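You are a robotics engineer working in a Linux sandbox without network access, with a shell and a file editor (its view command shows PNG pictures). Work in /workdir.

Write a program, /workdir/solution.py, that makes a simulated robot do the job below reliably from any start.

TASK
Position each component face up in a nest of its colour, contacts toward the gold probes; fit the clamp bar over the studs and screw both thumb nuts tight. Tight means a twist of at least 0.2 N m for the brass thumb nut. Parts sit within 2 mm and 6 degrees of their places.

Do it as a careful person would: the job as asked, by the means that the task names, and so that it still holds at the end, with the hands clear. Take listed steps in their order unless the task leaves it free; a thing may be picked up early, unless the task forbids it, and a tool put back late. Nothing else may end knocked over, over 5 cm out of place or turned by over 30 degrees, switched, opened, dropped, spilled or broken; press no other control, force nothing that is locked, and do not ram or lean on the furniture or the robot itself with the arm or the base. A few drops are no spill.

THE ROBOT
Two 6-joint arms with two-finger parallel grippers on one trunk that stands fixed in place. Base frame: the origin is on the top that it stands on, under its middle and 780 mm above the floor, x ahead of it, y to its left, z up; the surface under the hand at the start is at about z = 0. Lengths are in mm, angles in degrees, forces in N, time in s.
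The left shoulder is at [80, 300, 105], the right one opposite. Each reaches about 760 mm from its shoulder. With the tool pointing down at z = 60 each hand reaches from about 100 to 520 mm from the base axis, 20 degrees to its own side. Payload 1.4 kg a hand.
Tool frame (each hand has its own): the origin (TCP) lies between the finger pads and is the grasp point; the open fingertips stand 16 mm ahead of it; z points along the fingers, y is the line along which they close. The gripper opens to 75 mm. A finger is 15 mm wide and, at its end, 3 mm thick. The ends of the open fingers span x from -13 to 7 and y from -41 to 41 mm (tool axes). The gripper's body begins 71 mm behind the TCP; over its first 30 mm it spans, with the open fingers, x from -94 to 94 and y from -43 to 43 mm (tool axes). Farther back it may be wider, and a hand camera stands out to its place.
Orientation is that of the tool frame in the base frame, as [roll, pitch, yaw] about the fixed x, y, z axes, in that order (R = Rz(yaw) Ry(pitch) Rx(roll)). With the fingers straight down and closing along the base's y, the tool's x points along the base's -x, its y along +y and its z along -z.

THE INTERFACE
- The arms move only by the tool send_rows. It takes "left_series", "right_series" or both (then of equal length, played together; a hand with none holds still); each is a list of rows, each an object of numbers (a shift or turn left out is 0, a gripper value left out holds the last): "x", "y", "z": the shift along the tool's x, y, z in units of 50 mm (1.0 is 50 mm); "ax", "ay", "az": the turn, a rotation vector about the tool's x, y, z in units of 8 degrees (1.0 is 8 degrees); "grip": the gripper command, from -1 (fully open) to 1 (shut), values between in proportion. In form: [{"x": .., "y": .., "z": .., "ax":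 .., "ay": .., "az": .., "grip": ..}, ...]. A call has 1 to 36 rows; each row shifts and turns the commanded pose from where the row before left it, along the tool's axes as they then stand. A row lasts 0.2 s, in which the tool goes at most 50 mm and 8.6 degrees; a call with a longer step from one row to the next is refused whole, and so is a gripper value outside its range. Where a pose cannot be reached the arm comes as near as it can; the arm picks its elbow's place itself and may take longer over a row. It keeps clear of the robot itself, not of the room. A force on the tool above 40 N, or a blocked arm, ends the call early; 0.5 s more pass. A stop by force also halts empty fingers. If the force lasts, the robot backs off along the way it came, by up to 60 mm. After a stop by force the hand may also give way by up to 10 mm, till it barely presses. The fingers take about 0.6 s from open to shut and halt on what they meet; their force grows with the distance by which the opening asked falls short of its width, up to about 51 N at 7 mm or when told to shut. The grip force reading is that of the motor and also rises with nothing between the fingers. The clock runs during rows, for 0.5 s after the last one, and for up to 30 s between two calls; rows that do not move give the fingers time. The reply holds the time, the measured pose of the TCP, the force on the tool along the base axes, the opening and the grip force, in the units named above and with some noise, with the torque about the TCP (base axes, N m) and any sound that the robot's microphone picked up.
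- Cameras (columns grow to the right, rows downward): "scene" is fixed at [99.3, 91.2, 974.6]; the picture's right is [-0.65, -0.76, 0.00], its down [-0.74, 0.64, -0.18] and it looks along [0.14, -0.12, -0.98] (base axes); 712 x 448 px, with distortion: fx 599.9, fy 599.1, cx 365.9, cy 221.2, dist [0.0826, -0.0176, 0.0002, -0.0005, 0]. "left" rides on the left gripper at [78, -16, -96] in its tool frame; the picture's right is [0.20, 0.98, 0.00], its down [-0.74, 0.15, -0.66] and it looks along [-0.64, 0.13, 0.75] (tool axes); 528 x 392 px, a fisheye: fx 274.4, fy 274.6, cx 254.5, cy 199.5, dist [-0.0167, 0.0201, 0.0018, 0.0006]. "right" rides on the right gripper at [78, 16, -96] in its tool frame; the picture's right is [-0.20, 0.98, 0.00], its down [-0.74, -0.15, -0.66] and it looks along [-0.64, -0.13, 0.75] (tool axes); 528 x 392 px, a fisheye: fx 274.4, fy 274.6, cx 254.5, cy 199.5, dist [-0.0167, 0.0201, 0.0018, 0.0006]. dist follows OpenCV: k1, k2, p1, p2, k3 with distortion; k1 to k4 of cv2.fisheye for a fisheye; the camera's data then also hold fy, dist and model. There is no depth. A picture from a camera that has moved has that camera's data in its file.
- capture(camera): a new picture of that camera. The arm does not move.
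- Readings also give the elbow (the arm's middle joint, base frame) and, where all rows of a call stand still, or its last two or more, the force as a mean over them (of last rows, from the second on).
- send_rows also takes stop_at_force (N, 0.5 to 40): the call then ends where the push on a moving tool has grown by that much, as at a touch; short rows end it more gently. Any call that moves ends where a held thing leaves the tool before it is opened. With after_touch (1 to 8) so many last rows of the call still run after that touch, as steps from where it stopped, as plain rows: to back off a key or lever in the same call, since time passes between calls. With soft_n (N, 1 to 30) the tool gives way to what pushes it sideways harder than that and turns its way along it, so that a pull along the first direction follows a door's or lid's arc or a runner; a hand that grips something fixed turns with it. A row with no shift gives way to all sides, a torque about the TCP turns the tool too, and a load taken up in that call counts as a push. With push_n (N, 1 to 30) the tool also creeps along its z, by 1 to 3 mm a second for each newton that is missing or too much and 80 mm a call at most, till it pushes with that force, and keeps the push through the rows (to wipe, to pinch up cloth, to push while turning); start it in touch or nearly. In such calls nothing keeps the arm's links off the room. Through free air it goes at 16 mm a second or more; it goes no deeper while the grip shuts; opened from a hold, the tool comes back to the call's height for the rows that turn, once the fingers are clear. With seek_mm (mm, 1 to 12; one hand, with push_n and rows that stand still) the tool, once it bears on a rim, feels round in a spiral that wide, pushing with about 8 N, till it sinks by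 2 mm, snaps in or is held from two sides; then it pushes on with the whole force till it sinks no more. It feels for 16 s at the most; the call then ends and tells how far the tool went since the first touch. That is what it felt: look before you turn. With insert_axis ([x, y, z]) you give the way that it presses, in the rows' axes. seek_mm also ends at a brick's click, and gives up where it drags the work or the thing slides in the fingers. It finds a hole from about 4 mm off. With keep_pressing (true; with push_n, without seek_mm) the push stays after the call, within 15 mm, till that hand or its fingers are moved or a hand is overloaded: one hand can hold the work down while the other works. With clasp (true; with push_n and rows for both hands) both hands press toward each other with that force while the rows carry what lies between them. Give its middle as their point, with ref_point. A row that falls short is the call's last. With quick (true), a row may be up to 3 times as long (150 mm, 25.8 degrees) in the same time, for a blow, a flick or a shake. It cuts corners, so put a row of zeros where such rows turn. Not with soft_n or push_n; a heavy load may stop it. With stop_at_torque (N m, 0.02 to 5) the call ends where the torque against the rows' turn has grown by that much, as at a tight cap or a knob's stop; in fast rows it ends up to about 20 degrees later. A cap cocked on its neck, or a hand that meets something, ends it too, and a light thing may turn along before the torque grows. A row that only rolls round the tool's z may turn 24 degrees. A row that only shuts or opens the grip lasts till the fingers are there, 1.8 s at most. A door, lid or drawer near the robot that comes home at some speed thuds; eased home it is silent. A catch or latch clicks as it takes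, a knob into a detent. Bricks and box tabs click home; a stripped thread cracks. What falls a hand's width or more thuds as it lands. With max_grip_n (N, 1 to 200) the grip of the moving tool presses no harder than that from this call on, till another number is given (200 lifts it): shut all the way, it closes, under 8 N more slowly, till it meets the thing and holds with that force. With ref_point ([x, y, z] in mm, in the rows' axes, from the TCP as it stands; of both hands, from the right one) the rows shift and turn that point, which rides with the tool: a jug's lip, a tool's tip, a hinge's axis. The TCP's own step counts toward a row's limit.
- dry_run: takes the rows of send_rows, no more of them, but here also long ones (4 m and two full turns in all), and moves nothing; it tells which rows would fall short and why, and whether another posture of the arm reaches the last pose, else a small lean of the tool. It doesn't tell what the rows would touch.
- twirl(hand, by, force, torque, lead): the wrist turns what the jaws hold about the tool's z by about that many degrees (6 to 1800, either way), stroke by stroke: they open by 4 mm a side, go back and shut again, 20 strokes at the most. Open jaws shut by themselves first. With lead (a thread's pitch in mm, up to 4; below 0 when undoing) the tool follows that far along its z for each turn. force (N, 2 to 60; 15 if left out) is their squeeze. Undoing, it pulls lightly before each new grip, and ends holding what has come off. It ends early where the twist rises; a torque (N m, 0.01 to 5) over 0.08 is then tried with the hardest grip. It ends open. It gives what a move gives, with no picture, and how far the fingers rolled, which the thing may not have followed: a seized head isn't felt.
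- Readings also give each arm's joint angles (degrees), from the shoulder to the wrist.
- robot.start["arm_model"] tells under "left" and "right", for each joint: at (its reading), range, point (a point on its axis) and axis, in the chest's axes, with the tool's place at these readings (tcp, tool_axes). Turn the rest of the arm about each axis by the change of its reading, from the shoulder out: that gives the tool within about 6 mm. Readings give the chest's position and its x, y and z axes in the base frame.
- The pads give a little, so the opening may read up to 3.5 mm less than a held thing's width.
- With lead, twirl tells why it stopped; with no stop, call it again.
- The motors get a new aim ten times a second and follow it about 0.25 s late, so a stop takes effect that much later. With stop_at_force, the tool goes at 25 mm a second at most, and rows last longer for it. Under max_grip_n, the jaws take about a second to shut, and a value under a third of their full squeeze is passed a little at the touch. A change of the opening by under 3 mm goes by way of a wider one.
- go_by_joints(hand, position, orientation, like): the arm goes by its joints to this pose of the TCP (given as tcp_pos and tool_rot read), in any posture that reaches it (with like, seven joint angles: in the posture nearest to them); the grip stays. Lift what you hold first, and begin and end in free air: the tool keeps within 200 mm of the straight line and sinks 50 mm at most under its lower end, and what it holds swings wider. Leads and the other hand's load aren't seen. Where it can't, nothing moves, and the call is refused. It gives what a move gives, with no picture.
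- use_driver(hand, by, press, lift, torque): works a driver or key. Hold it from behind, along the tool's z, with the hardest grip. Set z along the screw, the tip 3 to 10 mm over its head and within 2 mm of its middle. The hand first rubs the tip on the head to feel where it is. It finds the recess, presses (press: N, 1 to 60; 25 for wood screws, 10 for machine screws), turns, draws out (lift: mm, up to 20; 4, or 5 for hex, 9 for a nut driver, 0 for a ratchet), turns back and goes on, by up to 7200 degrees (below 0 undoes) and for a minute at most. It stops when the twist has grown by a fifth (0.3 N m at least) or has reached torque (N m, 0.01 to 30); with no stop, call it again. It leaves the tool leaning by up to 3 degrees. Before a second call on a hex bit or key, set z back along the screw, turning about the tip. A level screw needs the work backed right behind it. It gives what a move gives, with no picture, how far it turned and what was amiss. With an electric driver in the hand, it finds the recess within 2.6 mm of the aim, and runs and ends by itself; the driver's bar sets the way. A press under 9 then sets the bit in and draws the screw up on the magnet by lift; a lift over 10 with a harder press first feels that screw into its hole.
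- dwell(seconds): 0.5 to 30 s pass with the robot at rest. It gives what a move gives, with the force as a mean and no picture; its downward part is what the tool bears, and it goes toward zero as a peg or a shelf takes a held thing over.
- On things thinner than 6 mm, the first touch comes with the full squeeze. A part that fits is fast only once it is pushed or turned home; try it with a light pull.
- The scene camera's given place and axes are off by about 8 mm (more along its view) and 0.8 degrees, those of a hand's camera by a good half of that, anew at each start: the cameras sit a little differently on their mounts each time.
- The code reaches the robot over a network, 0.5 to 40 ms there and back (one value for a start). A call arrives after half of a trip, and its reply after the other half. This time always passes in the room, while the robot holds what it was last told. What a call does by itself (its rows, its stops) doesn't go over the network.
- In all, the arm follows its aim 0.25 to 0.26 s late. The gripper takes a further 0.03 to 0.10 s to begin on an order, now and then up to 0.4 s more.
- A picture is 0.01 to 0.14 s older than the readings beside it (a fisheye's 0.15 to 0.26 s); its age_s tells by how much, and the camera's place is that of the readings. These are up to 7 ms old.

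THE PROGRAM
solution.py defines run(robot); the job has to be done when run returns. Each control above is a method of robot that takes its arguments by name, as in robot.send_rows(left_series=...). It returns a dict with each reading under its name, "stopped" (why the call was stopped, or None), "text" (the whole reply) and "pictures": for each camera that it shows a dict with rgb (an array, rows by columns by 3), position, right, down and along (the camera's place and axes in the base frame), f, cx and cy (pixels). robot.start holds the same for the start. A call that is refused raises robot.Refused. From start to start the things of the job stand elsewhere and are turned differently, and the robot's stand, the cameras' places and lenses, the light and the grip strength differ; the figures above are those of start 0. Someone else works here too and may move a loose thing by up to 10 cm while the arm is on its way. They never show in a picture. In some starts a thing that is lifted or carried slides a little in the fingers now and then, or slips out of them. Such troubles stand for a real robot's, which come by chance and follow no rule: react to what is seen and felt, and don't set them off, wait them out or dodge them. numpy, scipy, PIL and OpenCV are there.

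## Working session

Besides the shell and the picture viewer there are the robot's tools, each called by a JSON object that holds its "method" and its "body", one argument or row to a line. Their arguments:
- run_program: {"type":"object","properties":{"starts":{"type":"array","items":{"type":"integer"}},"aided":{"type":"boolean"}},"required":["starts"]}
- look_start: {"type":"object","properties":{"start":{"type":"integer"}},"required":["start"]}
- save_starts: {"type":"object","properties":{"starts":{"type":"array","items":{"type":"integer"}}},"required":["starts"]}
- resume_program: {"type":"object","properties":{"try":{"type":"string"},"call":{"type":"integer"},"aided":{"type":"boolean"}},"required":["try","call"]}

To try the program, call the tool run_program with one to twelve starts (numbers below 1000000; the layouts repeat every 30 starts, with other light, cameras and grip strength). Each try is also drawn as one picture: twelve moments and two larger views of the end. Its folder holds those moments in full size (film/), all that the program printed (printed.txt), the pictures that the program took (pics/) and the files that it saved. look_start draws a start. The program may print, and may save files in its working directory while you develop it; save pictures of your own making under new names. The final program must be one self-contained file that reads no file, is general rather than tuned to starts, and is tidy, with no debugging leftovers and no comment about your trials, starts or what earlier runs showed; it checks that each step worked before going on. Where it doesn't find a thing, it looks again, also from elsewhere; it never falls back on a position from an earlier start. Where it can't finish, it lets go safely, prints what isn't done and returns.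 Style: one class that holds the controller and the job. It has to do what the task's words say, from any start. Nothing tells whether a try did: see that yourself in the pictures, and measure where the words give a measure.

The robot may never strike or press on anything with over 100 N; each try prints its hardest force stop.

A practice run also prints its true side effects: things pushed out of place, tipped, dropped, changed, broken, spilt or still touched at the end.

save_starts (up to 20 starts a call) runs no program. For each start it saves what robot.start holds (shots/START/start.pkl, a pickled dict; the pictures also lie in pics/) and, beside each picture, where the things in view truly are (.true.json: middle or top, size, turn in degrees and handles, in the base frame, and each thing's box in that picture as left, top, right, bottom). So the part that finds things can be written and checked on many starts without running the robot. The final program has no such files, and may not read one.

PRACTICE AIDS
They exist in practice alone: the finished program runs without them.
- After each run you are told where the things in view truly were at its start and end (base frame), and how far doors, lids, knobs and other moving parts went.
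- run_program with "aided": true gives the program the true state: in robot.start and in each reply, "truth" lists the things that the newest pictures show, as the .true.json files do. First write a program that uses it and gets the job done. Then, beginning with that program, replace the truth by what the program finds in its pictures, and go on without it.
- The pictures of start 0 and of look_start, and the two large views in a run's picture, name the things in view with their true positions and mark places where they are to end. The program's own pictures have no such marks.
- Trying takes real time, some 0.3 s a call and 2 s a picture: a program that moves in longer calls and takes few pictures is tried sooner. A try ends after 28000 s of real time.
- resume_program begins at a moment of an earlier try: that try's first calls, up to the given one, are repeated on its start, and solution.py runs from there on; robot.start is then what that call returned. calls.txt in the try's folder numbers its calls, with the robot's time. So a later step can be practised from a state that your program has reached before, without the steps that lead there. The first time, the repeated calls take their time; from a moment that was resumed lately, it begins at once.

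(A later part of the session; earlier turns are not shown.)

```bash
cd /workdir && ls runs | tail -5 && wc -l src/*.py && cat src/d_job.py
```

```text
016_start0
017_start0
018_start3
018_start4
018_start6
  414 src/a_base.py
  209 src/b_parts.py
  113 src/c_arm.py
  681 src/d_job.py
 1417 total


# -------------------------------------------------------------------------------- the job

CLEAR = 74.0                                # fingers and load travel above this height
NEAREST = 155.0                             # and no nearer than this to the arm's base
MOST_LEAN = 24.0                            # of the tool near the table
MOST_LEAD = np.array([7, 7, 10, 2.5, 2.5, 2.5])     # of the commanded pose over a blocked tool
SNUG, TIGHT, FIRM = 0.16, 0.29, 0.4         # twists as read, in N m, with room for the joints' friction
ATTEMPTS = 6
# For each kind of part: the height of the fingertips above its underside, the quality of a fit
# that counts as seeing it, how far above its place it meets the guides or studs, and the heights
# above its place down to which it is pressed in turn.
GRIP_HEIGHT = {"component": 2.0, "bar": 2.5, "nut": 7.5}
SURE = {"component": 0.85, "bar": 0.6, "nut": 0.85}
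ENTRY = {"component": GUIDE_TOP - NEST_FLOOR, "bar": STUD_TOP - COLLAR_TOP,
         "nut": STUD_TOP - COLLAR_TOP - SIZE["bar"][2]}
STAGES = {"component": [0.8], "bar": [20.5, 11.0, 1.0], "nut": [9.5]}


class Job:
    """Drives the arms, one at a time, through the whole job."""

    def __init__(self, robot):
        self.robot = robot
        self.reading = robot.start
        self.arms = [make_arm(robot.start, hand) for hand in ("left", "right")]
        self.scene = None                   # the latest view of the scene camera
        self.ground = None                  # the table's colour
        self.fixture = None
        self.colours = []                   # of the nests
        self.held = None                    # the part in the hand
        self.fitted = []                    # the parts that are in their places
        self.barred = set()                 # the finishes in which an arm would meet the robot

    # ---- moving

    def read(self, name):
        return self.reading[f"{self.arm.hand}_{name}"]

    def tool(self):
        """The true pose of the tool at work."""
        return true_pose(posture(self.arm, read_pose(self.reading, self.arm.hand)), self.arm.errors)

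    def rows(self, poses, stride, turn=8.4):
        """Rows that lead the commanded pose through these nominal poses."""
        rows, start = [], self.arm.command
        for end in poses:
            whole = unpose(inv(start) @ end)
            count = int(max(norm(whole[:3]) / stride, norm(whole[3:]) / turn)) + 1
            way = [between(start, end, share) for share in np.linspace(0, 1, count + 1)]
            for before, after in zip(way, way[1:]):
                step = unpose(inv(before) @ after) / [50, 50, 50, 8, 8, 8]
                rows.append(dict(zip(("x", "y", "z", "ax", "ay", "az"), step.round(7).tolist())))
            start = end
        return rows

    def play(self, poses, stride=30.0, opening=None, **options):
        """Go through nominal poses and come to rest. Tells whether nothing cut that short."""
        arm = self.arm
        rows = self.rows(list(poses) + [poses[-1]], stride)
        if opening is not None:
            rows[0]["grip"] = float(np.clip(1 - 2 * opening / FULL_OPENING, -1, 1))
        arm.command, arm.parked = poses[-1], False
        for first in range(0, len(rows), 36):
            self.reading = self.robot.send_rows(**{arm.hand + "_series": rows[first:first + 36]}, **options)
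            if self.reading["stopped"] or "out of reach" in self.reading["text"]:
                log("STOP", self.reading["stopped"], [l for l in self.reading["text"].split("\n") if "reach" in l])  # dev
                arm.command, arm.in_step = read_pose(self.reading, arm.hand), False
                return False
        return True

    def jaws(self, opening, **options):
        self.play([self.arm.command], opening=opening, **options)

    def move(self, goal, **options):
        """Move the tool straight to a true pose."""
        return self.play([nominal_pose(self.arm, goal)], **options)

    def nudge(self, goal, gain=1.0, **options):
        """Shift the commanded pose by what the tool still lacks to a true pose."""
        now, wanted = read_pose(self.reading, self.arm.hand), nominal_pose(self.arm, goal)
        lead = unpose(inv(wanted) @ self.arm.command @ inv(now) @ between(now, wanted, gain))
        return self.play([wanted @ pose(*np.clip(lead, -MOST_LEAD, MOST_LEAD))], **options)

    def settle(self, goal, within):
        """Work against the joints' friction until the tool stands at a true pose."""
        for _ in range(3):
            miss = unpose(inv(goal) @ self.tool())
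            log("   settle", miss)  # dev
            if np.all(np.abs(miss) < within):
                break
            self.nudge(goal, 0.7)

    def hover(self, tool, clear=CLEAR):
        """The pose above a tool pose at which fingers and load are clear, leaning if reach needs it."""
        points = np.concatenate(finger_solids(FULL_OPENING))
        if self.held:
            points = np.r_[points, apply(self.held.in_hand, corners(SIZE[self.held.kind]))]
        outward, across = pose(rz=bearing(self.arm, tool[:3, 3]))[:3, :2].T
        for lean in range(0, 46, 3):
            above = turn_about(tool[:3, 3], across, -lean) @ tool
            above[:3, 3] += outward * max(0.0, NEAREST - distance(self.arm, tool[:3, 3]))
            above[2, 3] += max(0.0, clear - apply(above, points)[:, 2].min())
            if reach_margin(self.arm, above) > 2:
                return above
        raise Trouble("a place is out of reach")

    def rise(self):
        """Lift the hand clear of everything."""
        now = self.tool()
        above = self.hover(now)
        if above[2, 3] > now[2, 3] + 4:
            upright = pose(z=min(25.0, above[2, 3] - now[2, 3])) @ now
            way = [upright, above] if reach_margin(self.arm, upright) > 1 else [above]
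            self.play([nominal_pose(self.arm, frame) for frame in way], stride=20.0)
        if not self.arm.in_step:
            here = read_pose(self.reading, self.arm.hand)
            try:
                self.reading = self.robot.go_by_joints(hand=self.arm.hand, position=list(self.read("tcp_pos")),
                                                       orientation=list(self.read("tool_rot")))
                self.arm.command, self.arm.in_step = here, True
            except self.robot.Refused:
                log("go_by_joints refused")  # dev
                pass

    def route(self, goal):
        """Nominal poses along which all joints turn evenly to a true pose."""
        start, end = (inverse(self.arm, frame)[0] for frame in (self.arm.command, nominal_pose(self.arm, goal)))
        count = int(np.abs(end - start).max() / 16) + 1
        return [forward(self.arm, joints)[0] for joints in np.linspace(start, end, count + 1)[1:]]

    def can_go(self, tool):
        """Whether the arm keeps clear of the robot on its way down to a true pose."""
        way = self.route(self.hover(tool)) + [nominal_pose(self.arm, tool)]
        reply = self.robot.dry_run(**{self.arm.hand + "_series": self.rows(way, 500, 60)})
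        if "fall short" in reply["text"]: log("   dry", reply["text"][-150:])  # dev
        return "fall short" not in reply["text"]

    def travel(self, tool, clear=CLEAR, opening=FULL_OPENING):
        """Go to the hover pose above a tool pose; an empty hand opens on the way."""
        self.rise()
        way = self.route(self.hover(tool, clear))
        return self.play(way) if self.held else self.play(way, 45.0, opening)

    def park(self):
        base = self.arm.points[0]
        for yaw in (bearing(self.arm, self.tool()[:3, 3]), 75 * np.sign(base[1])):
            self.travel(pose(*base[:2], rz=yaw) @ pointing_down(210, 0, 125))
        self.arm.parked = True

    def use(self, arm):
        """Hand the work over to an arm, with the other one out of its way."""
        if arm is not self.arm and not self.arm.parked:
            self.park()
        self.arm = arm
        if not arm.calibrated:
            self.calibrate()

    # ---- looking

    def look(self):
        """A view of the hand's camera, without the fingers."""
        arm, tool = self.arm, self.tool()
        picture = self.robot.capture(camera=arm.hand)["pictures"][arm.hand]
        view = make_view(picture, tool @ arm.mount, arm.balance)
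        return masked(view, [apply(tool, solid) for solid in finger_solids(self.read("gripper_width"))], 2)

    def look_down_on(self, spot, turn=0.0):
        """A view of a spot, from the hand that is best placed for it."""
        self.use(min(self.arms, key=lambda arm: max(distance(arm, spot), 465) - (arm is self.arm)))
        above = pointing_down(min(distance(self.arm, spot), 450), 0, spot[2], turn)
        self.travel(pose(*self.arm.points[0, :2], rz=bearing(self.arm, spot)) @ above)
        return self.look()

    def look_at_scene(self):
        """Park both arms, take a new view of the scene camera and see where the fixture stands."""
        at_work = self.arm
        for self.arm in sorted(self.arms, key=lambda arm: arm is not at_work):
            if not self.arm.parked:
                self.park()
        self.arm = at_work
        picture = self.robot.capture(camera="scene")["pictures"]["scene"]
        view = make_view(picture, given_pose(picture))
        spotted = spot_fixture(view, self.fixture, any(part.kind == "bar" for part in self.fitted))
        log("scene", None if spotted is None else unpose(spotted))  # dev
        if spotted is not None and (self.fixture is None or norm(unpose(inv(self.fixture) @ spotted)) > 6):
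            self.fixture = spotted
        if self.fixture is None:
            raise Trouble("the fixture was not found")
        self.scene = make_view(picture, view.pose, white_balance(view, self.fixture))
        near_table = pixels(view, plane_grid(80, 250, 10) + [130, 0, 0])
        self.ground = np.median(sample(self.scene.rgb, near_table), (0, 1))
        self.colours = self.colours or nest_colours(self.scene, self.fixture)

    def fit_fixture(self, view, prior, spread, reaches):
        loaded = [np.sort(apply(part.place, corners(SIZE[part.kind])), 0)[[0, -1]] for part in self.fitted]
        return fit_outline(view, lambda frame: fixture_outline(view, frame, self.colours, loaded),
                           prior, spread, reaches)

    def calibrate(self):
        """Find the errors of the arm at work and its camera's mount from views of the fixture."""
        arm, shots = self.arm, []
        toward = pose(*arm.points[0, :2], rz=bearing(arm, self.fixture[:3, 3]))
        reach = min(distance(arm, self.fixture[:3, 3]), 420.0)
        for short, yaw, sideways, forwards in ((0, 95, 0, 0), (90, 80, 0, 0), (0, 45, 12, 0), (70, 10, 0, -12),
                                               (0, -10, 0, 0), (0, -45, -12, 0), (90, -80, 0, 0), (0, -95, 0, 0)):
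            over = toward @ pointing_down(max(reach - short, 170.0), 0, 0, yaw)
            self.travel(over @ pose(35, rx=sideways, ry=forwards), 90.0)
            shots.append((posture(arm, read_pose(self.reading, arm.hand)), self.look()))
        mean = {**shots[0][1].lens, "rgb": np.mean([view.lens["rgb"] for _, view in shots], 0)}
        arm.mount, share = fit_mount(make_view(mean, arm.mount), self.read("gripper_width"))
        log("mount", unpose(arm.mount), share)  # dev
        sightings, balances = [], []
        for stance, view in shots:
            rough = spot_fixture(view, self.fixture, any(part.kind == "bar" for part in self.fitted))
            if rough is not None:
                found, share, count = self.fit_fixture(view, rough, [15, 15, 15, 5, 5, 5], (12, 8, 4, 2))
                log(" cal", unpose(inv(self.fixture) @ found), share, count)  # dev
                if share > 0.7 and count > 60:
                    sightings.append((stance, self.fixture @ inv(found) @ view.pose @ inv(arm.mount)))
                    balances.append(white_balance(view, found))
        if len(sightings) < 4:
            raise Trouble("the hand's camera did not show the fixture clearly")
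        arm.errors, arm.calibrated = fit_errors(sightings), True
        arm.balance = arm.balance * np.median(balances, 0)
        log("errors", arm.hand, len(sightings), arm.errors, np.abs([unpose(inv(b) @ true_pose(a, arm.errors)) for a, b in sightings]).max(0))  # dev
        mark(self, "cal")  # dev

    def seen_fixture(self, view):
        """Where the fixture lies in this view, which makes up for what calibration left over."""
        if self.held:
            view = masked(view, [apply(self.tool() @ self.held.in_hand, corners(SIZE[self.held.kind]))])
        found, share, count = self.fit_fixture(view, self.fixture, [1.5, 1.5, 1.5, 0.5, 0.5, 0.5], (7, 4, 2))
        if share < 0.85:
            found, share, count = self.fit_fixture(view, self.fixture, [8, 8, 3, 1, 1, 4], (14, 8, 4, 2))
        log("   fixture", unpose(inv(self.fixture) @ found), round(share, 2), count)  # dev
        if share < 0.6:
            raise Trouble("the fixture is not where it was")
        if norm(unpose(inv(self.fixture) @ found)[[0, 1, 5]]) > 5:
            self.fixture = pose(*found[:2, 3], rz=yaw_of(found))
        return found

    def visible(self, view, part):
        """The poses of the loose parts like this one in a view of the hand's camera."""
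        found = []
        for guess in guess_parts(view, part.kind, part.colour) + [part.pose] * (part.pose is not None):
            if norm((guess - view.pose)[:2, 3]) > 220:
                continue
            frame, quality = locate(view, part.kind, guess)
            log("   cand", unpose(frame), round(quality, 2))  # dev
            if quality > SURE[part.kind] and not any(norm((self.fixture @ other.place - frame)[:2, 3]) < 10
                                                     for other in self.fitted if other.kind == part.kind):
                found.append(at_rest(view, part.kind, frame))
        return found

    def lookouts(self, part):
        """Spots worth a look for a part: where it was last, what the scene shows, then everywhere."""
        if part.pose is not None:
            yield part.pose[:3, 3]
        for fresh in (False, True):
            if fresh:
                self.look_at_scene()
            guesses = [fit_part(self.scene, part.kind, guess, [4, 4, 1, 1, 1, 8])
                       for guess in guess_parts(self.scene, part.kind, part.colour)
                       if np.any(np.abs(apply(inv(self.fixture), guess[:3, 3])[:2]) > PLATE[:2])]
            log("  scene guesses", [(g[:2, 3].round().tolist(), round(float(q), 2)) for g, q in guesses])  # dev
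            for guess, quality in sorted(guesses, key=lambda pair: -pair[1]):
                if fresh or quality > 0.6:
                    yield guess[:3, 3]
        for x, y in itertools.product((330, 180), range(-200, 601, 160)):
< truncated lines 284-391 >
....kind == "bar" else 30):
                spot = pose(x, y, rz=yaw)
                if not sample(bare, pixels(self.scene, self.footprint(part, spot))).all():
                    continue
                tool = self.resting_tool(part, spot)
                margin = reach_margin(self.arm, pose(z=20) @ tool)
                if margin > 6 and self.risk(tool, 2 * SIZE[part.kind][1], [(self.scene, bare)]) < 0.2 and (
                        not finishes or any(reach_margin(each.arm, pose(z=20) @ spot @ each.grasp.tool) > 12
                                            for each in finishes)):
                    choices.append((margin, spot))
            for _, spot in sorted(choices, key=lambda pair: -pair[0]):
                if self.can_go(self.resting_tool(part, spot)):
                    yield spot
                    break

    # ---- handling

    def pick(self, part, grasp, opening):
        """Close in on a part under the camera's guidance and grip it."""
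        self.travel(part.pose @ grasp, opening=opening)
        above = SIZE[part.kind][2] - GRIP_HEIGHT[part.kind]
        for height in (above + 16, above + 2, 0.0):
            view = self.look()
            found, quality = fit_part(view, part.kind, part.pose, [4, 4, 1.5, 1, 1, 3])
            log("  pick", height, unpose(found), round(quality, 2), unpose(inv(found @ grasp) @ self.tool()))  # dev
            if quality < SURE[part.kind]:
                raise Trouble("it is no longer where it was seen")
            part.pose = at_rest(view, part.kind, found)
            if not self.nudge(part.pose @ grasp @ pose(z=-height), stride=20.0):
                raise Trouble("the hand did not get to it")
        self.settle(part.pose @ grasp, [1.5, 2.0, 1.0, 2, 2, 2])
        part.in_hand = inv(grasp)
        part.in_hand[:3, 3] = (inv(self.tool()) @ part.pose)[:3, 3] * [1, 0, 1]
        self.jaws(0.0, max_grip_n=25 if part.kind == "component" else 200)
        log("  width", self.read("gripper_width"), self.read("finger_force"))  # dev
        self.held = part
        self.scene = masked(self.scene, [apply(part.pose, corners(SIZE[part.kind] + [6, 6, 0]))])
        self.check_hold()

    def check_hold(self):
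        if not -4.0 < self.read("gripper_width") - 2 * SIZE[self.held.kind][1] < 8.0:
            self.release(13.0)
            raise Trouble("it is not in the fingers")

    def watch(self):
        """See how the part sits in the hand, and give the fixture's pose in the same picture."""
        self.check_hold()
        part, tool, view = self.held, self.tool(), self.look()
        expected = tool @ part.in_hand
        found, quality = fit_part(view, part.kind, expected, [3, 0.5, 3, 0.5, 6, 0.5])
        if quality < SURE[part.kind] + 0.05:
            found, quality = max((fit_part(view, part.kind, expected @ pose(x, 0, -2, ry=tilt), [3, 1, 3, 2, 6, 2])
                                  for x in (-8, -4, 0, 4, 8) for tilt in (-10, 0, 10)), key=lambda pair: pair[1])
        slide = unpose(inv(expected) @ found)
        if part.kind == "component" and np.all(np.abs(slide) < [2.5, 2.5, 2.2, 5, 5, 5]):
            found, quality = fit_part(view, part.kind, expected, [2, 0.5, 0.1, 0.02, 0.02, 0.2])
        log("   in hand", slide, unpose(inv(expected) @ found), round(quality, 3), self.read("gripper_width"))  # dev
        if quality < SURE[part.kind] - 0.1:
            raise Trouble("it has shifted in the fingers")
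        part.in_hand = inv(tool) @ found
        return self.seen_fixture(view)

    def release(self, gap):
        part, self.held = self.held, None
        part.pose = self.tool() @ part.in_hand
        self.jaws(max(2 * SIZE[part.kind][1], self.read("gripper_width")) + gap)

    def put_down(self, part, finishes=()):
        """Set the part in the hand down on a bare spot of the table."""
        self.rise()
        for spot in self.free_spots(part, finishes):
            log("  spot", unpose(spot))  # dev
            tool = self.resting_tool(part, spot)
            arrived = self.travel(tool)
            self.check_hold()
            view = masked(self.look(), [apply(self.tool() @ part.in_hand, corners(SIZE[part.kind]))], 10)
            spots = pixels(view, self.footprint(part, spot))
            shown = sample(cv2.erode(view.free, np.ones((15, 15))), spots)
            blocked = np.mean(shown > sample(bare_mask(view, self.ground), spots))
            log("  blocked", blocked)  # dev
            if arrived and blocked < 0.03:
                self.move(pose(z=10) @ tool, stride=20.0)
                self.nudge(pose(z=-2) @ tool, stride=4.0)
                self.release(13.0)
                self.move(self.tool() @ pose(z=-15))
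                return
        raise Trouble("there is no room to put it down")

    def fetch(self, part):
        """Get a part into a hand in a grasp that suits its place, by way of the table if need be."""
        for _ in range(ATTEMPTS):
            pick = self.plan(part, self.find(part))
            if pick.arm is not self.arm:
                self.use(pick.arm)
                if not self.can_go(part.pose @ pick.grasp.tool):
                    continue
            symmetric = part.kind != "component"
            spin = pose(rz=pick.grasp.yaw * symmetric)
            part.pose = part.pose @ spin
            self.pick(part, inv(spin) @ pick.grasp.tool, pick.grasp.opening)
            if pick.finish:
                part.place = pick.finish.place @ pose(rz=pick.finish.grasp.yaw * symmetric)
                return
            self.put_down(part, pick.finishes)
        raise Trouble("no grasp was found that suits its place")

    # ---- fitting

    def insert(self, part):
        """Lower the part in the hand into its place, trying again while it catches on the rim."""
        entry, fixture = ENTRY[part.kind], self.fixture

        def goal(above):
            return fixture @ pose(z=above) @ part.place @ inv(part.in_hand)

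        def height():
            log("    at", unpose(inv(fixture @ part.place) @ self.tool() @ part.in_hand), self.read("ft_force"))  # dev
            return (inv(fixture @ part.place) @ self.tool() @ part.in_hand)[2, 3]

        self.travel(goal(entry + 10))
        fixture = self.watch()
        for _ in range(4):
            if _: log("  RETRY insert")  # dev
            if 180 - tilt_of(goal(0)) > MOST_LEAN or not self.move(goal(entry + 10), stride=20.0):
                raise Trouble("it sits too far askew in the fingers")
            for above in (6.0, 3.5, 1.5):
                if above > 3:
                    fixture = self.watch()
                self.nudge(goal(entry + above))
                height()  # dev
            for stage in STAGES[part.kind]:
                self.nudge(goal(stage - 4), stride=4.0)
                for radius in (2.0, 3.5):
                    if height() > stage:
                        log("  WIGGLE", radius)  # dev
                        self.play([self.arm.command @ pose(*point) for point in [*circle(6) * radius, UP * 0]])
                fixture = self.watch()
                if height() > stage + 1:
                    break
            else:
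                return
        raise Trouble("it does not go into its place")

    def shows_in_place(self, view, part, above=0.0):
        """Whether a view shows a part in its place, or up to so far above it."""
        place = self.seen_fixture(view) @ part.place
        found, quality = fit_part(view, part.kind, place @ pose(z=above / 2), [1, 1, 1 + above / 3, 3, 3, 3])
        miss = unpose(inv(place @ pose(z=above / 2)) @ found)
        log("  check", part.name, miss, round(quality, 2))  # dev
        return quality > SURE[part.kind] and np.all(np.abs(miss) < [2, 2, 2.5 + above / 2, 4.5, 4.5, 5])

    def confirm(self, part, view):
        """Check a fitted part, from elsewhere too if this view leaves a doubt; else count it as loose."""
        above = STAGES["nut"][-1] * (part.kind == "nut")
        spot = (self.fixture @ part.place)[:3, 3]
        views = itertools.chain([view], (self.look_down_on(spot, turn) for turn in (-40, 40)))
        if not any(self.shows_in_place(each, part, above) for each in views):
            self.fitted = [other for other in self.fitted if other is not part]
            raise Trouble(f"the {part.name} does not sit in its place")

    def fit(self, part):
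        """Bring a part to its place and let go of it."""
        if any(other is part for other in self.fitted):
            return
        log("FIT", part.name)  # dev
        self.fetch(part)
        self.insert(part)
        self.release(9.0)
        self.fitted.append(part)
        self.move(pose(z=20) @ self.tool(), stride=10.0)
        self.confirm(part, self.look())

    def check_all(self, parts):
        """See that these parts are all still in their places, and put back what is not."""
        for part in parts:
            self.fit(part)
        view = self.look_down_on(self.fixture[:3, 3])
        for part in parts:
            self.confirm(part, view)

    # ---- screwing

    def stroke_yaws(self, nut):
        """Put the better arm to work on a nut, and give the tool's yaws along one stroke of it."""
        stud = (self.fixture @ nut.place)[:3, 3]

        def tool(yaw, above=0.0):
            return pointing_down(*stud + (GRIP_HEIGHT["nut"] + TIP + above) * UP, yaw)

        def in_reach(arm):
            return longest_run(bearing(arm, stud) + np.arange(96, -97, -8), lambda yaw: min(
                reach_margin(arm, tool(yaw, above)) for above in (0, 25)) > 2)

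        self.use(max(self.arms, key=lambda arm: len(in_reach(arm)) * (2 if arm is self.arm else 1)))
        self.rise()
        yaws = longest_run(in_reach(self.arm), lambda yaw: self.can_go(tool(yaw, -3)))
        log("  yaws", self.arm.hand, np.array(yaws)[[0, -1]] - bearing(self.arm, stud))  # dev
        if len(yaws) < 5:
            raise Trouble("no hand has room to turn it")
        return yaws

    def twist(self, last_yaw):
        """Turn the gripped nut on in small steps while it resists. Gives the greatest twist it held."""
        start, twists = self.tool(), [0.0]
        room = (yaw_of(start @ pose(ry=180)) - last_yaw + 20) % 360 - 20
        for angle in np.arange(3, min(room, 75), 3):
            self.move(start @ pose(rz=angle))
            twists.append(self.read("ft_torque")[2])
            if min(twists[-2:]) > FIRM or (len(twists) > 4 and max(twists[-4:]) < SNUG / 2):
                break
        log("  twist", twists)  # dev
        return np.minimum(twists, np.roll(twists, 1)).max()

    def tighten(self, nut):
        """Run a nut down its stud, stroke by stroke, and twist it tight on the bar."""
        self.fit(nut)
        yaws, opening = self.stroke_yaws(nut), 2 * SIZE["nut"][1] + 12
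        seat, gap, holds = self.fixture @ nut.place, STAGES["nut"][-1] - 3, []

        def tool(yaw, above):
            return pointing_down(*seat[:3, 3] + (gap + GRIP_HEIGHT["nut"] + TIP + above) * UP, yaw)

        def sweep(way, above, **options):
            return self.play([nominal_pose(self.arm, tool(yaw, above)) for yaw in way], **options)

        self.travel(tool(yaws[0], 14), opening=opening)
        self.move(tool(yaws[0], 14))
        for _ in range(int(12 * 360 / (yaws[0] - yaws[-1]))):
            view = self.look()
            seat = self.seen_fixture(view) @ nut.place
            found, quality = fit_part(view, "nut", seat @ pose(z=gap), [0.03, 0.03, 3, 0.02, 0.02, 0.02])
            gap = float(np.clip((inv(seat) @ found)[2, 3], 0, STAGES["nut"][-1]))
            log("  gap", (inv(seat) @ found)[:3, 3], round(quality, 2), unpose(inv(self.tool()) @ found)[:3])  # dev
            if quality < SURE["nut"] - 0.15:
                self.confirm(nut, view)
                raise Trouble("it was lost from view")
            if holds and (holds[-1] > FIRM or len(holds) > 1):
                if gap > 2.5:
                    raise Trouble("it is stiff before it meets the bar")
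                return
            now = yaw_of(self.tool() @ pose(ry=180))
            sweep(yaws[np.argmin(np.abs(wrap(yaws - now)))::-1], 0.5)
            self.jaws(0.0, max_grip_n=200)
            if not sweep(yaws, -3.0, stop_at_torque=SNUG) or self.read("ft_torque")[2] > SNUG:
                held = self.twist(yaws[-1])
                holds += [held] * int(held > TIGHT)
            log("   turned", self.read("ft_force"), self.read("ft_torque"), self.read("gripper_width"))  # dev
            self.play([read_pose(self.reading, self.arm.hand)], opening=opening)
        raise Trouble("it does not come tight")

    # ---- the whole job

    def recover(self):
        """After trouble: see how things stand now, with nothing left in the hand."""
        if not self.held and self.read("gripper_width") < 30:
            self.jaws(36.0)
        self.look_at_scene()
        if self.held:
            self.put_down(self.held)

    def attempt(self, title, step, *arguments):
        """Do a step, and again after any trouble. Tells whether it worked."""
        for count in range(ATTEMPTS):
            try:
                if count:
                    self.recover()
                step(*arguments)
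                mark(self, "s%d" % self.robot.n)  # dev
                return True
            except (Trouble, self.robot.Refused) as trouble:
                print(f"{title}: {trouble}")
                log("TROUBLE", title, trouble)  # dev
        return False

    def steps(self):
        """The steps of the job in their order: a title, a method and its arguments."""
        def part(kind, name, places, colour=None):
            return Record(kind=kind, name=name, colour=colour, places=places, pose=None)

        nests = [pose(x, y, NEST_FLOOR, rz=90 * np.sign(y)) for x, y in NESTS]
        components = [part("component", f"{colour} component",
                           [nest for nest, own in zip(nests, self.colours) if own == colour], colour)
                      for colour in self.colours]
        steps = [(f"seating a {each.name}", self.fit, each) for each in components]
        steps.append(("checking the components", self.check_all, components))
        steps.append(("fitting the clamp bar", self.fit, part("bar", "clamp bar", [pose(z=COLLAR_TOP)])))
        studs = [pose(x, 0, COLLAR_TOP + SIZE["bar"][2]) for x in (-STUD_X, STUD_X)]
        return steps + [("tightening a thumb nut", self.tighten, part("nut", "thumb nut", studs)) for _ in studs]

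    def run(self):
        if not self.attempt("finding the fixture", self.look_at_scene):
            print("Not done: the whole job.")
            return
        steps = self.steps()
        while steps and self.attempt(*steps[0]):
            steps.pop(0)
        self.attempt("clearing the hands", self.recover)
        print("Not done: " + ", ".join(step[0] for step in steps) + "." if steps else "Done.")


def run(robot):
    Job(robot).run()
```

```bash
cd /workdir && cat src/a_base.py
```

```text
"""Seat six components in the test fixture, fit the clamp bar and tighten both thumb nuts.

Lengths are in mm and angles in degrees. A pose is a 4 x 4 matrix in the world frame: the base
frame, tied to where the scene camera shows the fixture. Each hand is calibrated against the
fixture and its own fingers, and every grasp and fit is then guided by that hand's camera.
A thing's own frame has its origin in the middle of its underside.
"""
import itertools
from types import SimpleNamespace as Record

import cv2
import numpy as np
from numpy.linalg import inv, norm
from scipy.optimize import least_squares
from scipy.spatial.transform import Rotation
from scipy.special import erf

# The fixture: x runs through the studs, the probes stand along y = 0.
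PLATE = np.array([91.7, 51.8, 17.5])        # half length, half width, top
NEST = np.array([15.3, 16.3])               # half sizes of a nest block
NEST_FLOOR, GUIDE_TOP = 26.0, 29.2
NESTS = [(x, y) for x in (-42.0, 0.0, 42.0) for y in (-22.6, 22.6)]
STUD_X, COLLAR_TOP, STUD_TOP = 76.0, 32.6, 57.0

# The loose parts: half length, half width, top. The fingers close along a part's y.
SIZE = {"component": np.array([13.0, 12.0, 6.0]),
        "bar": np.array([88.0, 20.0, 10.0]),
        "nut": np.array([13.0, 13.0, 17.0])}
# On a component, whose contacts lie toward its -x: from x, to x, half width.
LABEL, CONTACT = (-7.1, 12.1, 11.12), (-13.0, -8.55, 1.85)
LABEL_TOP, CONTACT_PITCH = 6.6, 7.0
# The rims of a thumb nut: radius and height.
HUB, HEAD = [(7.0, 0.0), (7.0, 6.0)], [(12.1, 6.0), (12.5, 6.5), (12.5, 16.5), (12.1, 17.0)]
HOLE_RADIUS, BAR_HOLE = 3.1, 3.3

# Colours: range of hue, least saturation, and a typical RGB value.
COLOURS = {"red": (-20, 15, 0.45, (170, 48, 42)),
           "yellow": (40, 62, 0.6, (200, 162, 40)),
           "blue": (205, 240, 0.4, (45, 80, 155))}

# The +y finger of a shut gripper, in tool axes: three cross-sections from the tip upward.
FINGER = np.array([[5.9, 0, 13.9], [6.4, 2.7, 14.5], [-4.0, 2.2, 13.0], [-4.6, 0, 13.8],
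                   [4.7, 0, -12.1], [6.5, 7.6, -13.3], [-19.0, 7.0, -10.0], [-18.9, 0.3, -1.4],
                   [9.7, 0, -58.0], [6.6, 25.4, -56.0], [-38.0, 18.0, -42.0], [-45.9, 0.3, -42.0]])
BODY = np.array([94.0, 43.0, -71.0])        # half sizes of the gripper's body, and where it begins
TIP = 14.5                                  # fingertips ahead of the TCP
FULL_OPENING = 75.0
STRAIGHT_ELBOW = 20.0                       # the elbow is kept bent beyond this reading
LENS_BLUR = 1.2                             # pixels
UP = np.array([0.0, 0.0, 1.0])


class Trouble(Exception):
    """A step did not work out."""


# ------------------------------------------------------------------------------- geometry

def pose(x=0.0, y=0.0, z=0.0, rx=0.0, ry=0.0, rz=0.0):
    """The pose with this shift and rotation vector."""
    result = np.eye(4)
    result[:3, :3] = cv2.Rodrigues(np.radians([rx, ry, rz]))[0]
    result[:3, 3] = x, y, z
    return result


def unpose(frame):
    """Shift and rotation vector of a pose."""
    return np.r_[frame[:3, 3], Rotation.from_matrix(frame[:3, :3]).as_rotvec(degrees=True)]


def apply(frame, points):
    return np.asarray(points, float) @ frame[:3, :3].T + frame[:3, 3]


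def unit(vectors):
    return vectors / (norm(vectors, axis=-1, keepdims=True) + 1e-12)


def wrap(angle):
    return (angle + 180) % 360 - 180


def yaw_of(frame):
    return np.degrees(np.arctan2(frame[1, 0], frame[0, 0]))


def tilt_of(frame):
    return np.degrees(np.arccos(np.clip(frame[2, 2], -1, 1)))


def between(start, end, share):
    return start @ pose(*unpose(inv(start) @ end) * share)


def corners(size):
    return np.array(list(itertools.product((-size[0], size[0]), (-size[1], size[1]), (0, size[2]))))


def circle(count):
    angles = np.arange(count) * 2 * np.pi / count
    return np.c_[np.cos(angles), np.sin(angles), np.zeros(count)]


def longest_run(values, test):
    """The longest stretch of consecutive values that pass a test."""
    return max((list(run) for passed, run in itertools.groupby(values, test) if passed), key=len, default=[])


def refine(residuals, found, prior, spread, noise, rounds=3, worth=50):
    """Robust Gauss-Newton steps on a pose that is expected within spread of prior.

    All residuals together count as no more than worth independent ones.
    """
    spread = np.asarray(spread, float)
    for _ in range(rounds):
        now = residuals(found)
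        slope = np.array([residuals(found @ pose(*step)) - now for step in np.eye(6) * 0.02]) / 0.02
        weighted = slope / (noise ** 2 + now ** 2) * min(1.0, worth / max(len(now), 1))
        pull = weighted @ now + unpose(inv(prior) @ found) / spread ** 2
        found = found @ pose(*-np.linalg.solve(weighted @ slope.T + np.diag(spread ** -2), pull))
    return found


# -------------------------------------------------------------------------------- cameras

def given_pose(picture):
    """The camera's pose as the robot reports it."""
    frame = pose(*picture["position"])
    axes = np.c_[picture["right"], picture["down"], picture["along"]]
    frame[:3, :3] = Rotation.from_matrix(axes).as_matrix()
    return frame


def make_view(picture, frame, balance=1.0):
    """A picture with its pose, its linear light and a mask of the pixels that show the room."""
    rgb = (np.asarray(picture["rgb"]) / 255 * balance).astype(np.float32)
    free = np.zeros(rgb.shape[:2], np.uint8)
    free[4:-4, 4:-4] = 1
    return Record(lens=picture, pose=frame, rgb=rgb, light=rgb ** 2.2, free=free)


def pixels(view, points):
    """Where world points appear in the picture."""
    lens, k = view.lens, view.lens["dist"]
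    x, y, z = np.moveaxis(apply(inv(view.pose), points), -1, 0)
    if lens["model"] == "fisheye":
        radius = np.hypot(x, y) + 1e-9
        angle = np.arctan2(radius, z)
        scale = angle * np.polyval([k[3], k[2], k[1], k[0], 1], angle ** 2) / radius
        u, v = x * scale, y * scale
    else:
        x, y = x / z, y / z
        square = x * x + y * y
        scale = np.polyval([k[4], k[1], k[0], 1], square)
        u = x * scale + 2 * k[2] * x * y + k[3] * (square + 2 * x * x)
        v = y * scale + 2 * k[3] * x * y + k[2] * (square + 2 * y * y)
    return np.stack([lens["f"] * u + lens["cx"], lens["fy"] * v + lens["cy"]], -1)


def rays(view, spots):
    """World directions of the lines of sight through pixels."""
    lens = view.lens
    matrix = np.array([[lens["f"], 0, lens["cx"]], [0, lens["fy"], lens["cy"]], [0, 0, 1]])
    model = cv2.fisheye if lens["model"] == "fisheye" else cv2
    flat = model.undistortPoints(np.array(spots, float).reshape(-1, 1, 2), matrix,
                                 np.array(lens["dist"], float)).reshape(-1, 2)
    return np.c_[flat, np.ones(len(flat))] @ view.pose[:3, :3].T


def on_plane(view, directions, plane):
    """Where lines of sight meet the z = 0 plane of a pose, in that pose's x and y."""
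    eye = apply(inv(plane), view.pose[:3, 3])
    directions = directions @ plane[:3, :3]
    return eye[:2] - directions[:, :2] * (abs(eye[2]) / np.minimum(directions[:, 2:] * np.sign(eye[2]), -1e-3))


def sample(image, spots):
    """Interpolated values of an image at pixels."""
    spots = np.asarray(spots, np.float32)
    grid = spots.reshape(len(spots), -1, 2)
    values = cv2.remap(image, grid[..., 0], grid[..., 1], cv2.INTER_LINEAR)
    return values.reshape(spots.shape[:-1] + image.shape[2:])


def plane_grid(half_x, half_y, step):
    x, y = np.meshgrid(np.arange(-half_x, half_x + step / 2, step),
                       np.arange(-half_y, half_y + step / 2, step))
    return np.stack([x, y, np.zeros_like(x)], -1)


def masked(view, solids, margin=3):
    """The view without the pixels that these convex solids cover."""
    free = view.free.copy()
    for points in solids:
        points = (points[:, None] + points[None]).reshape(-1, 3) / 2
        hull = cv2.convexHull(np.round(pixels(view, points)).astype(np.int32))
        cv2.fillConvexPoly(free, hull, 0)
        cv2.polylines(free, [hull], True, 0, max(2 * margin, 1))
    return Record(**{**vars(view), "free": free})


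def brassiness(rgb):
    """About 0.4 on brass, in light or shade and with its glints filled in, and 0.1 on the table."""
    warm, blue = np.minimum(rgb[..., 0], rgb[..., 1]), rgb[..., 2]
    return cv2.morphologyEx((warm - blue) / np.clip(warm + blue, 0.15, 0.8), cv2.MORPH_CLOSE, np.ones((5, 5)))


def colour_mask(rgb, colour):
    if colour == "brass":
        return (brassiness(cv2.GaussianBlur(rgb, (0, 0), 0.7)) > 0.26).astype(np.uint8)
    low, high, least, _ = COLOURS[colour]
    hue, saturation, value = cv2.split(cv2.cvtColor(cv2.GaussianBlur(rgb, (0, 0), 0.7),
                                                    cv2.COLOR_RGB2HSV))
    return (((hue - low) % 360 < high - low) & (saturation > least) & (value > 0.12)).astype(np.uint8)


# ------------------------------------------------------------------------------- outlines
# An outline is a set of edge points in a thing's frame, each with the edge's direction, the
# direction out of the thing, and the colour weights that fall across it (zeros: any change).

def outline(points, along, outward, weights=(0, 0, 0)):
    return np.stack(np.broadcast_arrays(points, along, outward, weights), 1).astype(float)


def flat_outline(points, outward, weights=(0, 0, 0)):
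    return outline(points, np.cross(outward, UP), outward, weights)


def rectangle(centre, half, shares, weights=(0, 0, 0)):
    """Outline of a level rectangle, with points at these shares of each half side."""
    sides = [(np.array(out), np.cross(out, UP)) for out in ((1, 0, 0), (-1, 0, 0), (0, 1, 0), (0, -1, 0))]
    return np.concatenate([
        flat_outline(centre + (out + np.outer(shares, along)) * [half[0], half[1], 0], out, weights)
        for out, along in sides])


def chroma(colour):
    """Colour weights that give this colour a high value and any grey none."""
    typical = (np.array(COLOURS[colour][3]) / 255) ** 2.2
    return unit(typical - typical.mean())


def edge_pixels(view, frame, edges):
    """Pixels of an outline, and its outward normals in the picture."""
    points, along, outward, _ = np.moveaxis(edges, 1, 0)
    spots = pixels(view, apply(frame, points))
    normals = unit(pixels(view, apply(frame, points + 0.1 * along)) - spots)[:, ::-1] * [1, -1]
    side = ((pixels(view, apply(frame, points + 0.1 * outward)) - spots) * normals).sum(1)
    return spots, normals * np.sign(side)[:, None]


def wall_width(view, frame, edges, height):
    """How many pixels wide the wall under each edge point shows; below 0 where it is hidden."""
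    spots, normals = edge_pixels(view, frame, edges)
    return ((pixels(view, apply(frame, edges[:, 0] - height * UP)) - spots) * normals).sum(1)


def find_edges(view, spots, normals, weights, reach):
    """Offsets along the normals to the strongest edge within reach, and which are real edges."""
    steps = np.arange(-reach - 1.5, reach + 1.6, 0.5)
    lines = spots[:, None] + steps[:, None] * normals[:, None]
    across = (normals[:, ::-1] * [1, -1])[:, None]
    smooth = cv2.GaussianBlur(view.light, (0, 0), 0.7)
    profile = sum(sample(smooth, lines + shift * across) for shift in (-1, 0, 1)) / 3
    fall, steps = profile[:, :-4] - profile[:, 4:], steps[3:-3]
    score = np.where(weights.any(1)[:, None], (fall * weights[:, None]).sum(-1), norm(fall, axis=-1))
    before, here, after = score[:, :-2], score[:, 1:-1], score[:, 2:]
    strength = here / np.sqrt(profile[:, 3:-3].mean(-1) + 0.005) * ((here >= before) & (here >= after))
    best = np.arange(len(spots)), np.argmax(strength * np.exp(-0.5 * (steps / reach) ** 2), 1)
    bend = np.minimum((before - 2 * here + after)[best], -1e-9)
    return steps[best[1]] + np.clip(0.25 * (before - after)[best] / bend, -1, 1), strength[best] > 0.035


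def fit_outline(view, edges_at, prior, spread, reaches=(8, 4, 2)):
    """Fit a pose to the picture's edges. Gives it with the share and number of points that agree."""
    found = prior
    for reach in reaches:
        edges = edges_at(found)
        spots, normals = edge_pixels(view, found, edges)
        shown = sample(view.free, spots) > 0 if len(edges) else np.zeros(0, bool)
        if shown.sum() < 12:
            return prior, 0.0, 0
        edges, spots, normals = edges[shown], spots[shown], normals[shown]
        offsets, real = find_edges(view, spots, normals, edges[:, 3], reach)
        points, seen, normals = edges[real, 0], (spots + offsets[:, None] * normals)[real], normals[real]

        def residuals(frame):
            return ((pixels(view, apply(frame, points)) - seen) * normals).sum(1)

        found = refine(residuals, found, prior, spread, reach / 5)
    agree = int((np.abs(residuals(found)) < 0.9).sum())
    return found, agree / shown.sum(), agree


# -------------------------------------------------------------------------------- fingers

def finger_solids(opening):
    """The fingers as four convex pieces, in tool axes."""
    return [(FINGER[first:first + 8] + [0, opening / 2, 0]) * [1, side, 1]
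            for side in (-1, 1) for first in (0, 4)]


def finger_outline(view, tool, opening):
    pieces = []
    for solid in finger_solids(opening):
        seen = apply(inv(view.pose) @ tool, solid)
        hull = cv2.convexHull((seen[:, :2] / seen[:, 2:]).astype(np.float32), returnPoints=False).ravel()
        for a, b in zip(hull, np.roll(hull, -1)):
            if a // 4 != b // 4 or solid[[a, b], 2].min() > 0:
                count = int(norm(solid[b] - solid[a]) / 2.5) + 2
                points = solid[a] + np.outer((np.arange(count) + 0.5) / count, solid[b] - solid[a])
                points = points[points[:, 2] > -40]
                pieces.append(outline(points, unit(solid[b] - solid[a]), unit(points - solid.mean(0)),
                                      -unit(np.ones(3))))
    return np.concatenate(pieces)


def fit_mount(view, opening):
    """The camera's true pose in the tool frame, from a view posed at its nominal place there."""
    edges = finger_outline(view, np.eye(4), opening)
    normals = edge_pixels(view, np.eye(4), edges)[1]
    shifts = np.array(list(itertools.product(np.arange(-15, 15.1, 1.5), repeat=3)))
    spots = pixels(view, edges[:, 0] + shifts[:, None])
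    smooth = cv2.GaussianBlur(view.rgb, (0, 0), 1.0)
    rise = sample(smooth, spots + 2.5 * normals) - sample(smooth, spots - 2.5 * normals)
    start = pose(*shifts[np.clip(rise, -0.03, 0.08).sum((1, 2)).argmax()])
    tool, share, _ = fit_outline(view, lambda frame: finger_outline(view, frame, opening), start,
                                 [5, 5, 5, 0.3, 0.3, 0.3], (6, 3, 2))
    return inv(tool) @ view.pose, share


# -------------------------------------------------------------------------------- fixture

def blobs(view, colour, height):
    """Patches of a colour as they would lie at this height: centre, short and long side, fill."""
    mask = colour_mask(view.rgb, colour) & view.free
    width = 5 if view.lens["model"] == "fisheye" else 3
    mask = cv2.morphologyEx(mask, cv2.MORPH_OPEN, np.ones((width, width), np.uint8))
    found = []
    for contour in cv2.findContours(mask, cv2.RETR_EXTERNAL, cv2.CHAIN_APPROX_NONE)[0]:
        rim = contour[:, 0] + 0.5 * unit(contour[:, 0] - contour[:, 0].mean(0))
        rim = on_plane(view, rays(view, rim), pose(z=height)).astype(np.float32)
        centre, sides, _ = cv2.minAreaRect(rim)
        found.append(Record(colour=colour, centre=np.array(centre), short=min(sides), long=max(sides),
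                            fill=cv2.contourArea(rim) / max(sides[0] * sides[1], 1), contour=contour))
    return found


def spot_fixture(view, near=None, covered=False):
    """The fixture's rough pose from the pattern of its nests, or None.

    Of the two poses that fit, it is the one turned more like near. Covered means that the bar is on.
    """
    centres = np.array([blob.centre for colour in COLOURS for blob in blobs(view, colour, NEST_FLOOR)
                        if blob.short > (12 if covered else 22) and 25 < blob.long < 52])
    nests, best, least = np.array(NESTS) @ [1, 1.28j if covered else 1j], None, 30.0
    centres = centres.reshape(-1, 2) @ [1, 1j]
    for a, b in itertools.permutations(centres, 2):
        for first, second in itertools.combinations(nests, 2):
            turn = (b - a) / (second - first)
            if abs(abs(turn) - 1) < 0.15:
                middle = a - turn * first
                miss = np.abs((middle + turn * nests)[:, None] - centres).min(1).clip(max=10).sum()
                if miss < least:
                    best, least = pose(middle.real, middle.imag, rz=np.angle(turn, deg=True)), miss
    if best is not None and near is not None and abs(yaw_of(inv(near) @ best)) > 90:
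        return best @ pose(rz=180)
    return best


def nest_colours(view, fixture):
    floors = [pixels(view, apply(fixture @ pose(x, y, NEST_FLOOR), plane_grid(9, 9, 3))) for x, y in NESTS]
    masks = {colour: colour_mask(view.rgb, colour) for colour in COLOURS}
    return [max(masks, key=lambda colour: sample(masks[colour], floor).sum()) for floor in floors]


def white_balance(view, fixture):
    """Channel gains that make the fixture's plate grey."""
    points = rectangle(PLATE[2] * UP, (78, 46), np.linspace(-1, 1, 15))[:, 0]
    colours = sample(cv2.blur(view.rgb, (3, 3)), pixels(view, apply(fixture, points))) + 1e-3
    return np.clip(np.median(colours.mean(1, keepdims=True) / colours, 0), 0.8, 1.25)


def behind_boxes(points, eye, boxes):
    """Which points are hidden from the eye by boxes, each a lowest and a highest corner."""
    crossings = (np.asarray(boxes, float)[None] - points[:, None, None]) / (eye - points + 1e-9)[:, None, None]
    enter, leave = crossings.min(2).max(-1), crossings.max(2).min(-1)
    return ((leave > enter) & (leave > 0.004)).any(1)


def box(x, y, bottom, size):
    return [[x - size[0], y - size[1], bottom], [x + size[0], y + size[1], bottom + size[2]]]


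def fixture_outline(view, frame, colours, loaded):
    """The clear edges of the plate and the nests; loaded lists the boxes of what is on them."""
    def uncluttered(edges, height):
        wall = wall_width(view, frame, edges, height)
        return edges[(wall < 0) | (wall > 4)]

    pieces = [uncluttered(rectangle(PLATE[2] * UP, PLATE, np.linspace(-0.95, 0.95, 26)), PLATE[2])]
    boxes = [box(0, 0, 0, (60, 4, 29))] + list(loaded)
    for side in (-1, 1):
        boxes += [box(side * STUD_X, 0, 0, (9, 9, COLLAR_TOP + 1)), box(side * STUD_X, 0, 0, (5, 5, STUD_TOP))]
    for (x, y), colour in zip(NESTS, colours):
        boxes += [box(x, y, 0, (*NEST, NEST_FLOOR)), box(x, 0, 27, (9, 10, 4))]
        floor = rectangle((x, y, NEST_FLOOR), NEST, np.linspace(-0.36, 0.36, 7), chroma(colour))
        guides = rectangle((x, y, GUIDE_TOP), NEST + 0.2, (-0.85, -0.75, 0.75, 0.85), chroma(colour))
        pieces += [uncluttered(floor, NEST_FLOOR - PLATE[2]), uncluttered(guides, GUIDE_TOP - PLATE[2])]
    edges = np.concatenate(pieces)
    eye = apply(inv(frame), view.pose[:3, 3])
    return edges[~behind_boxes(edges[:, 0] + 0.05 * edges[:, 2], eye, boxes)]
```

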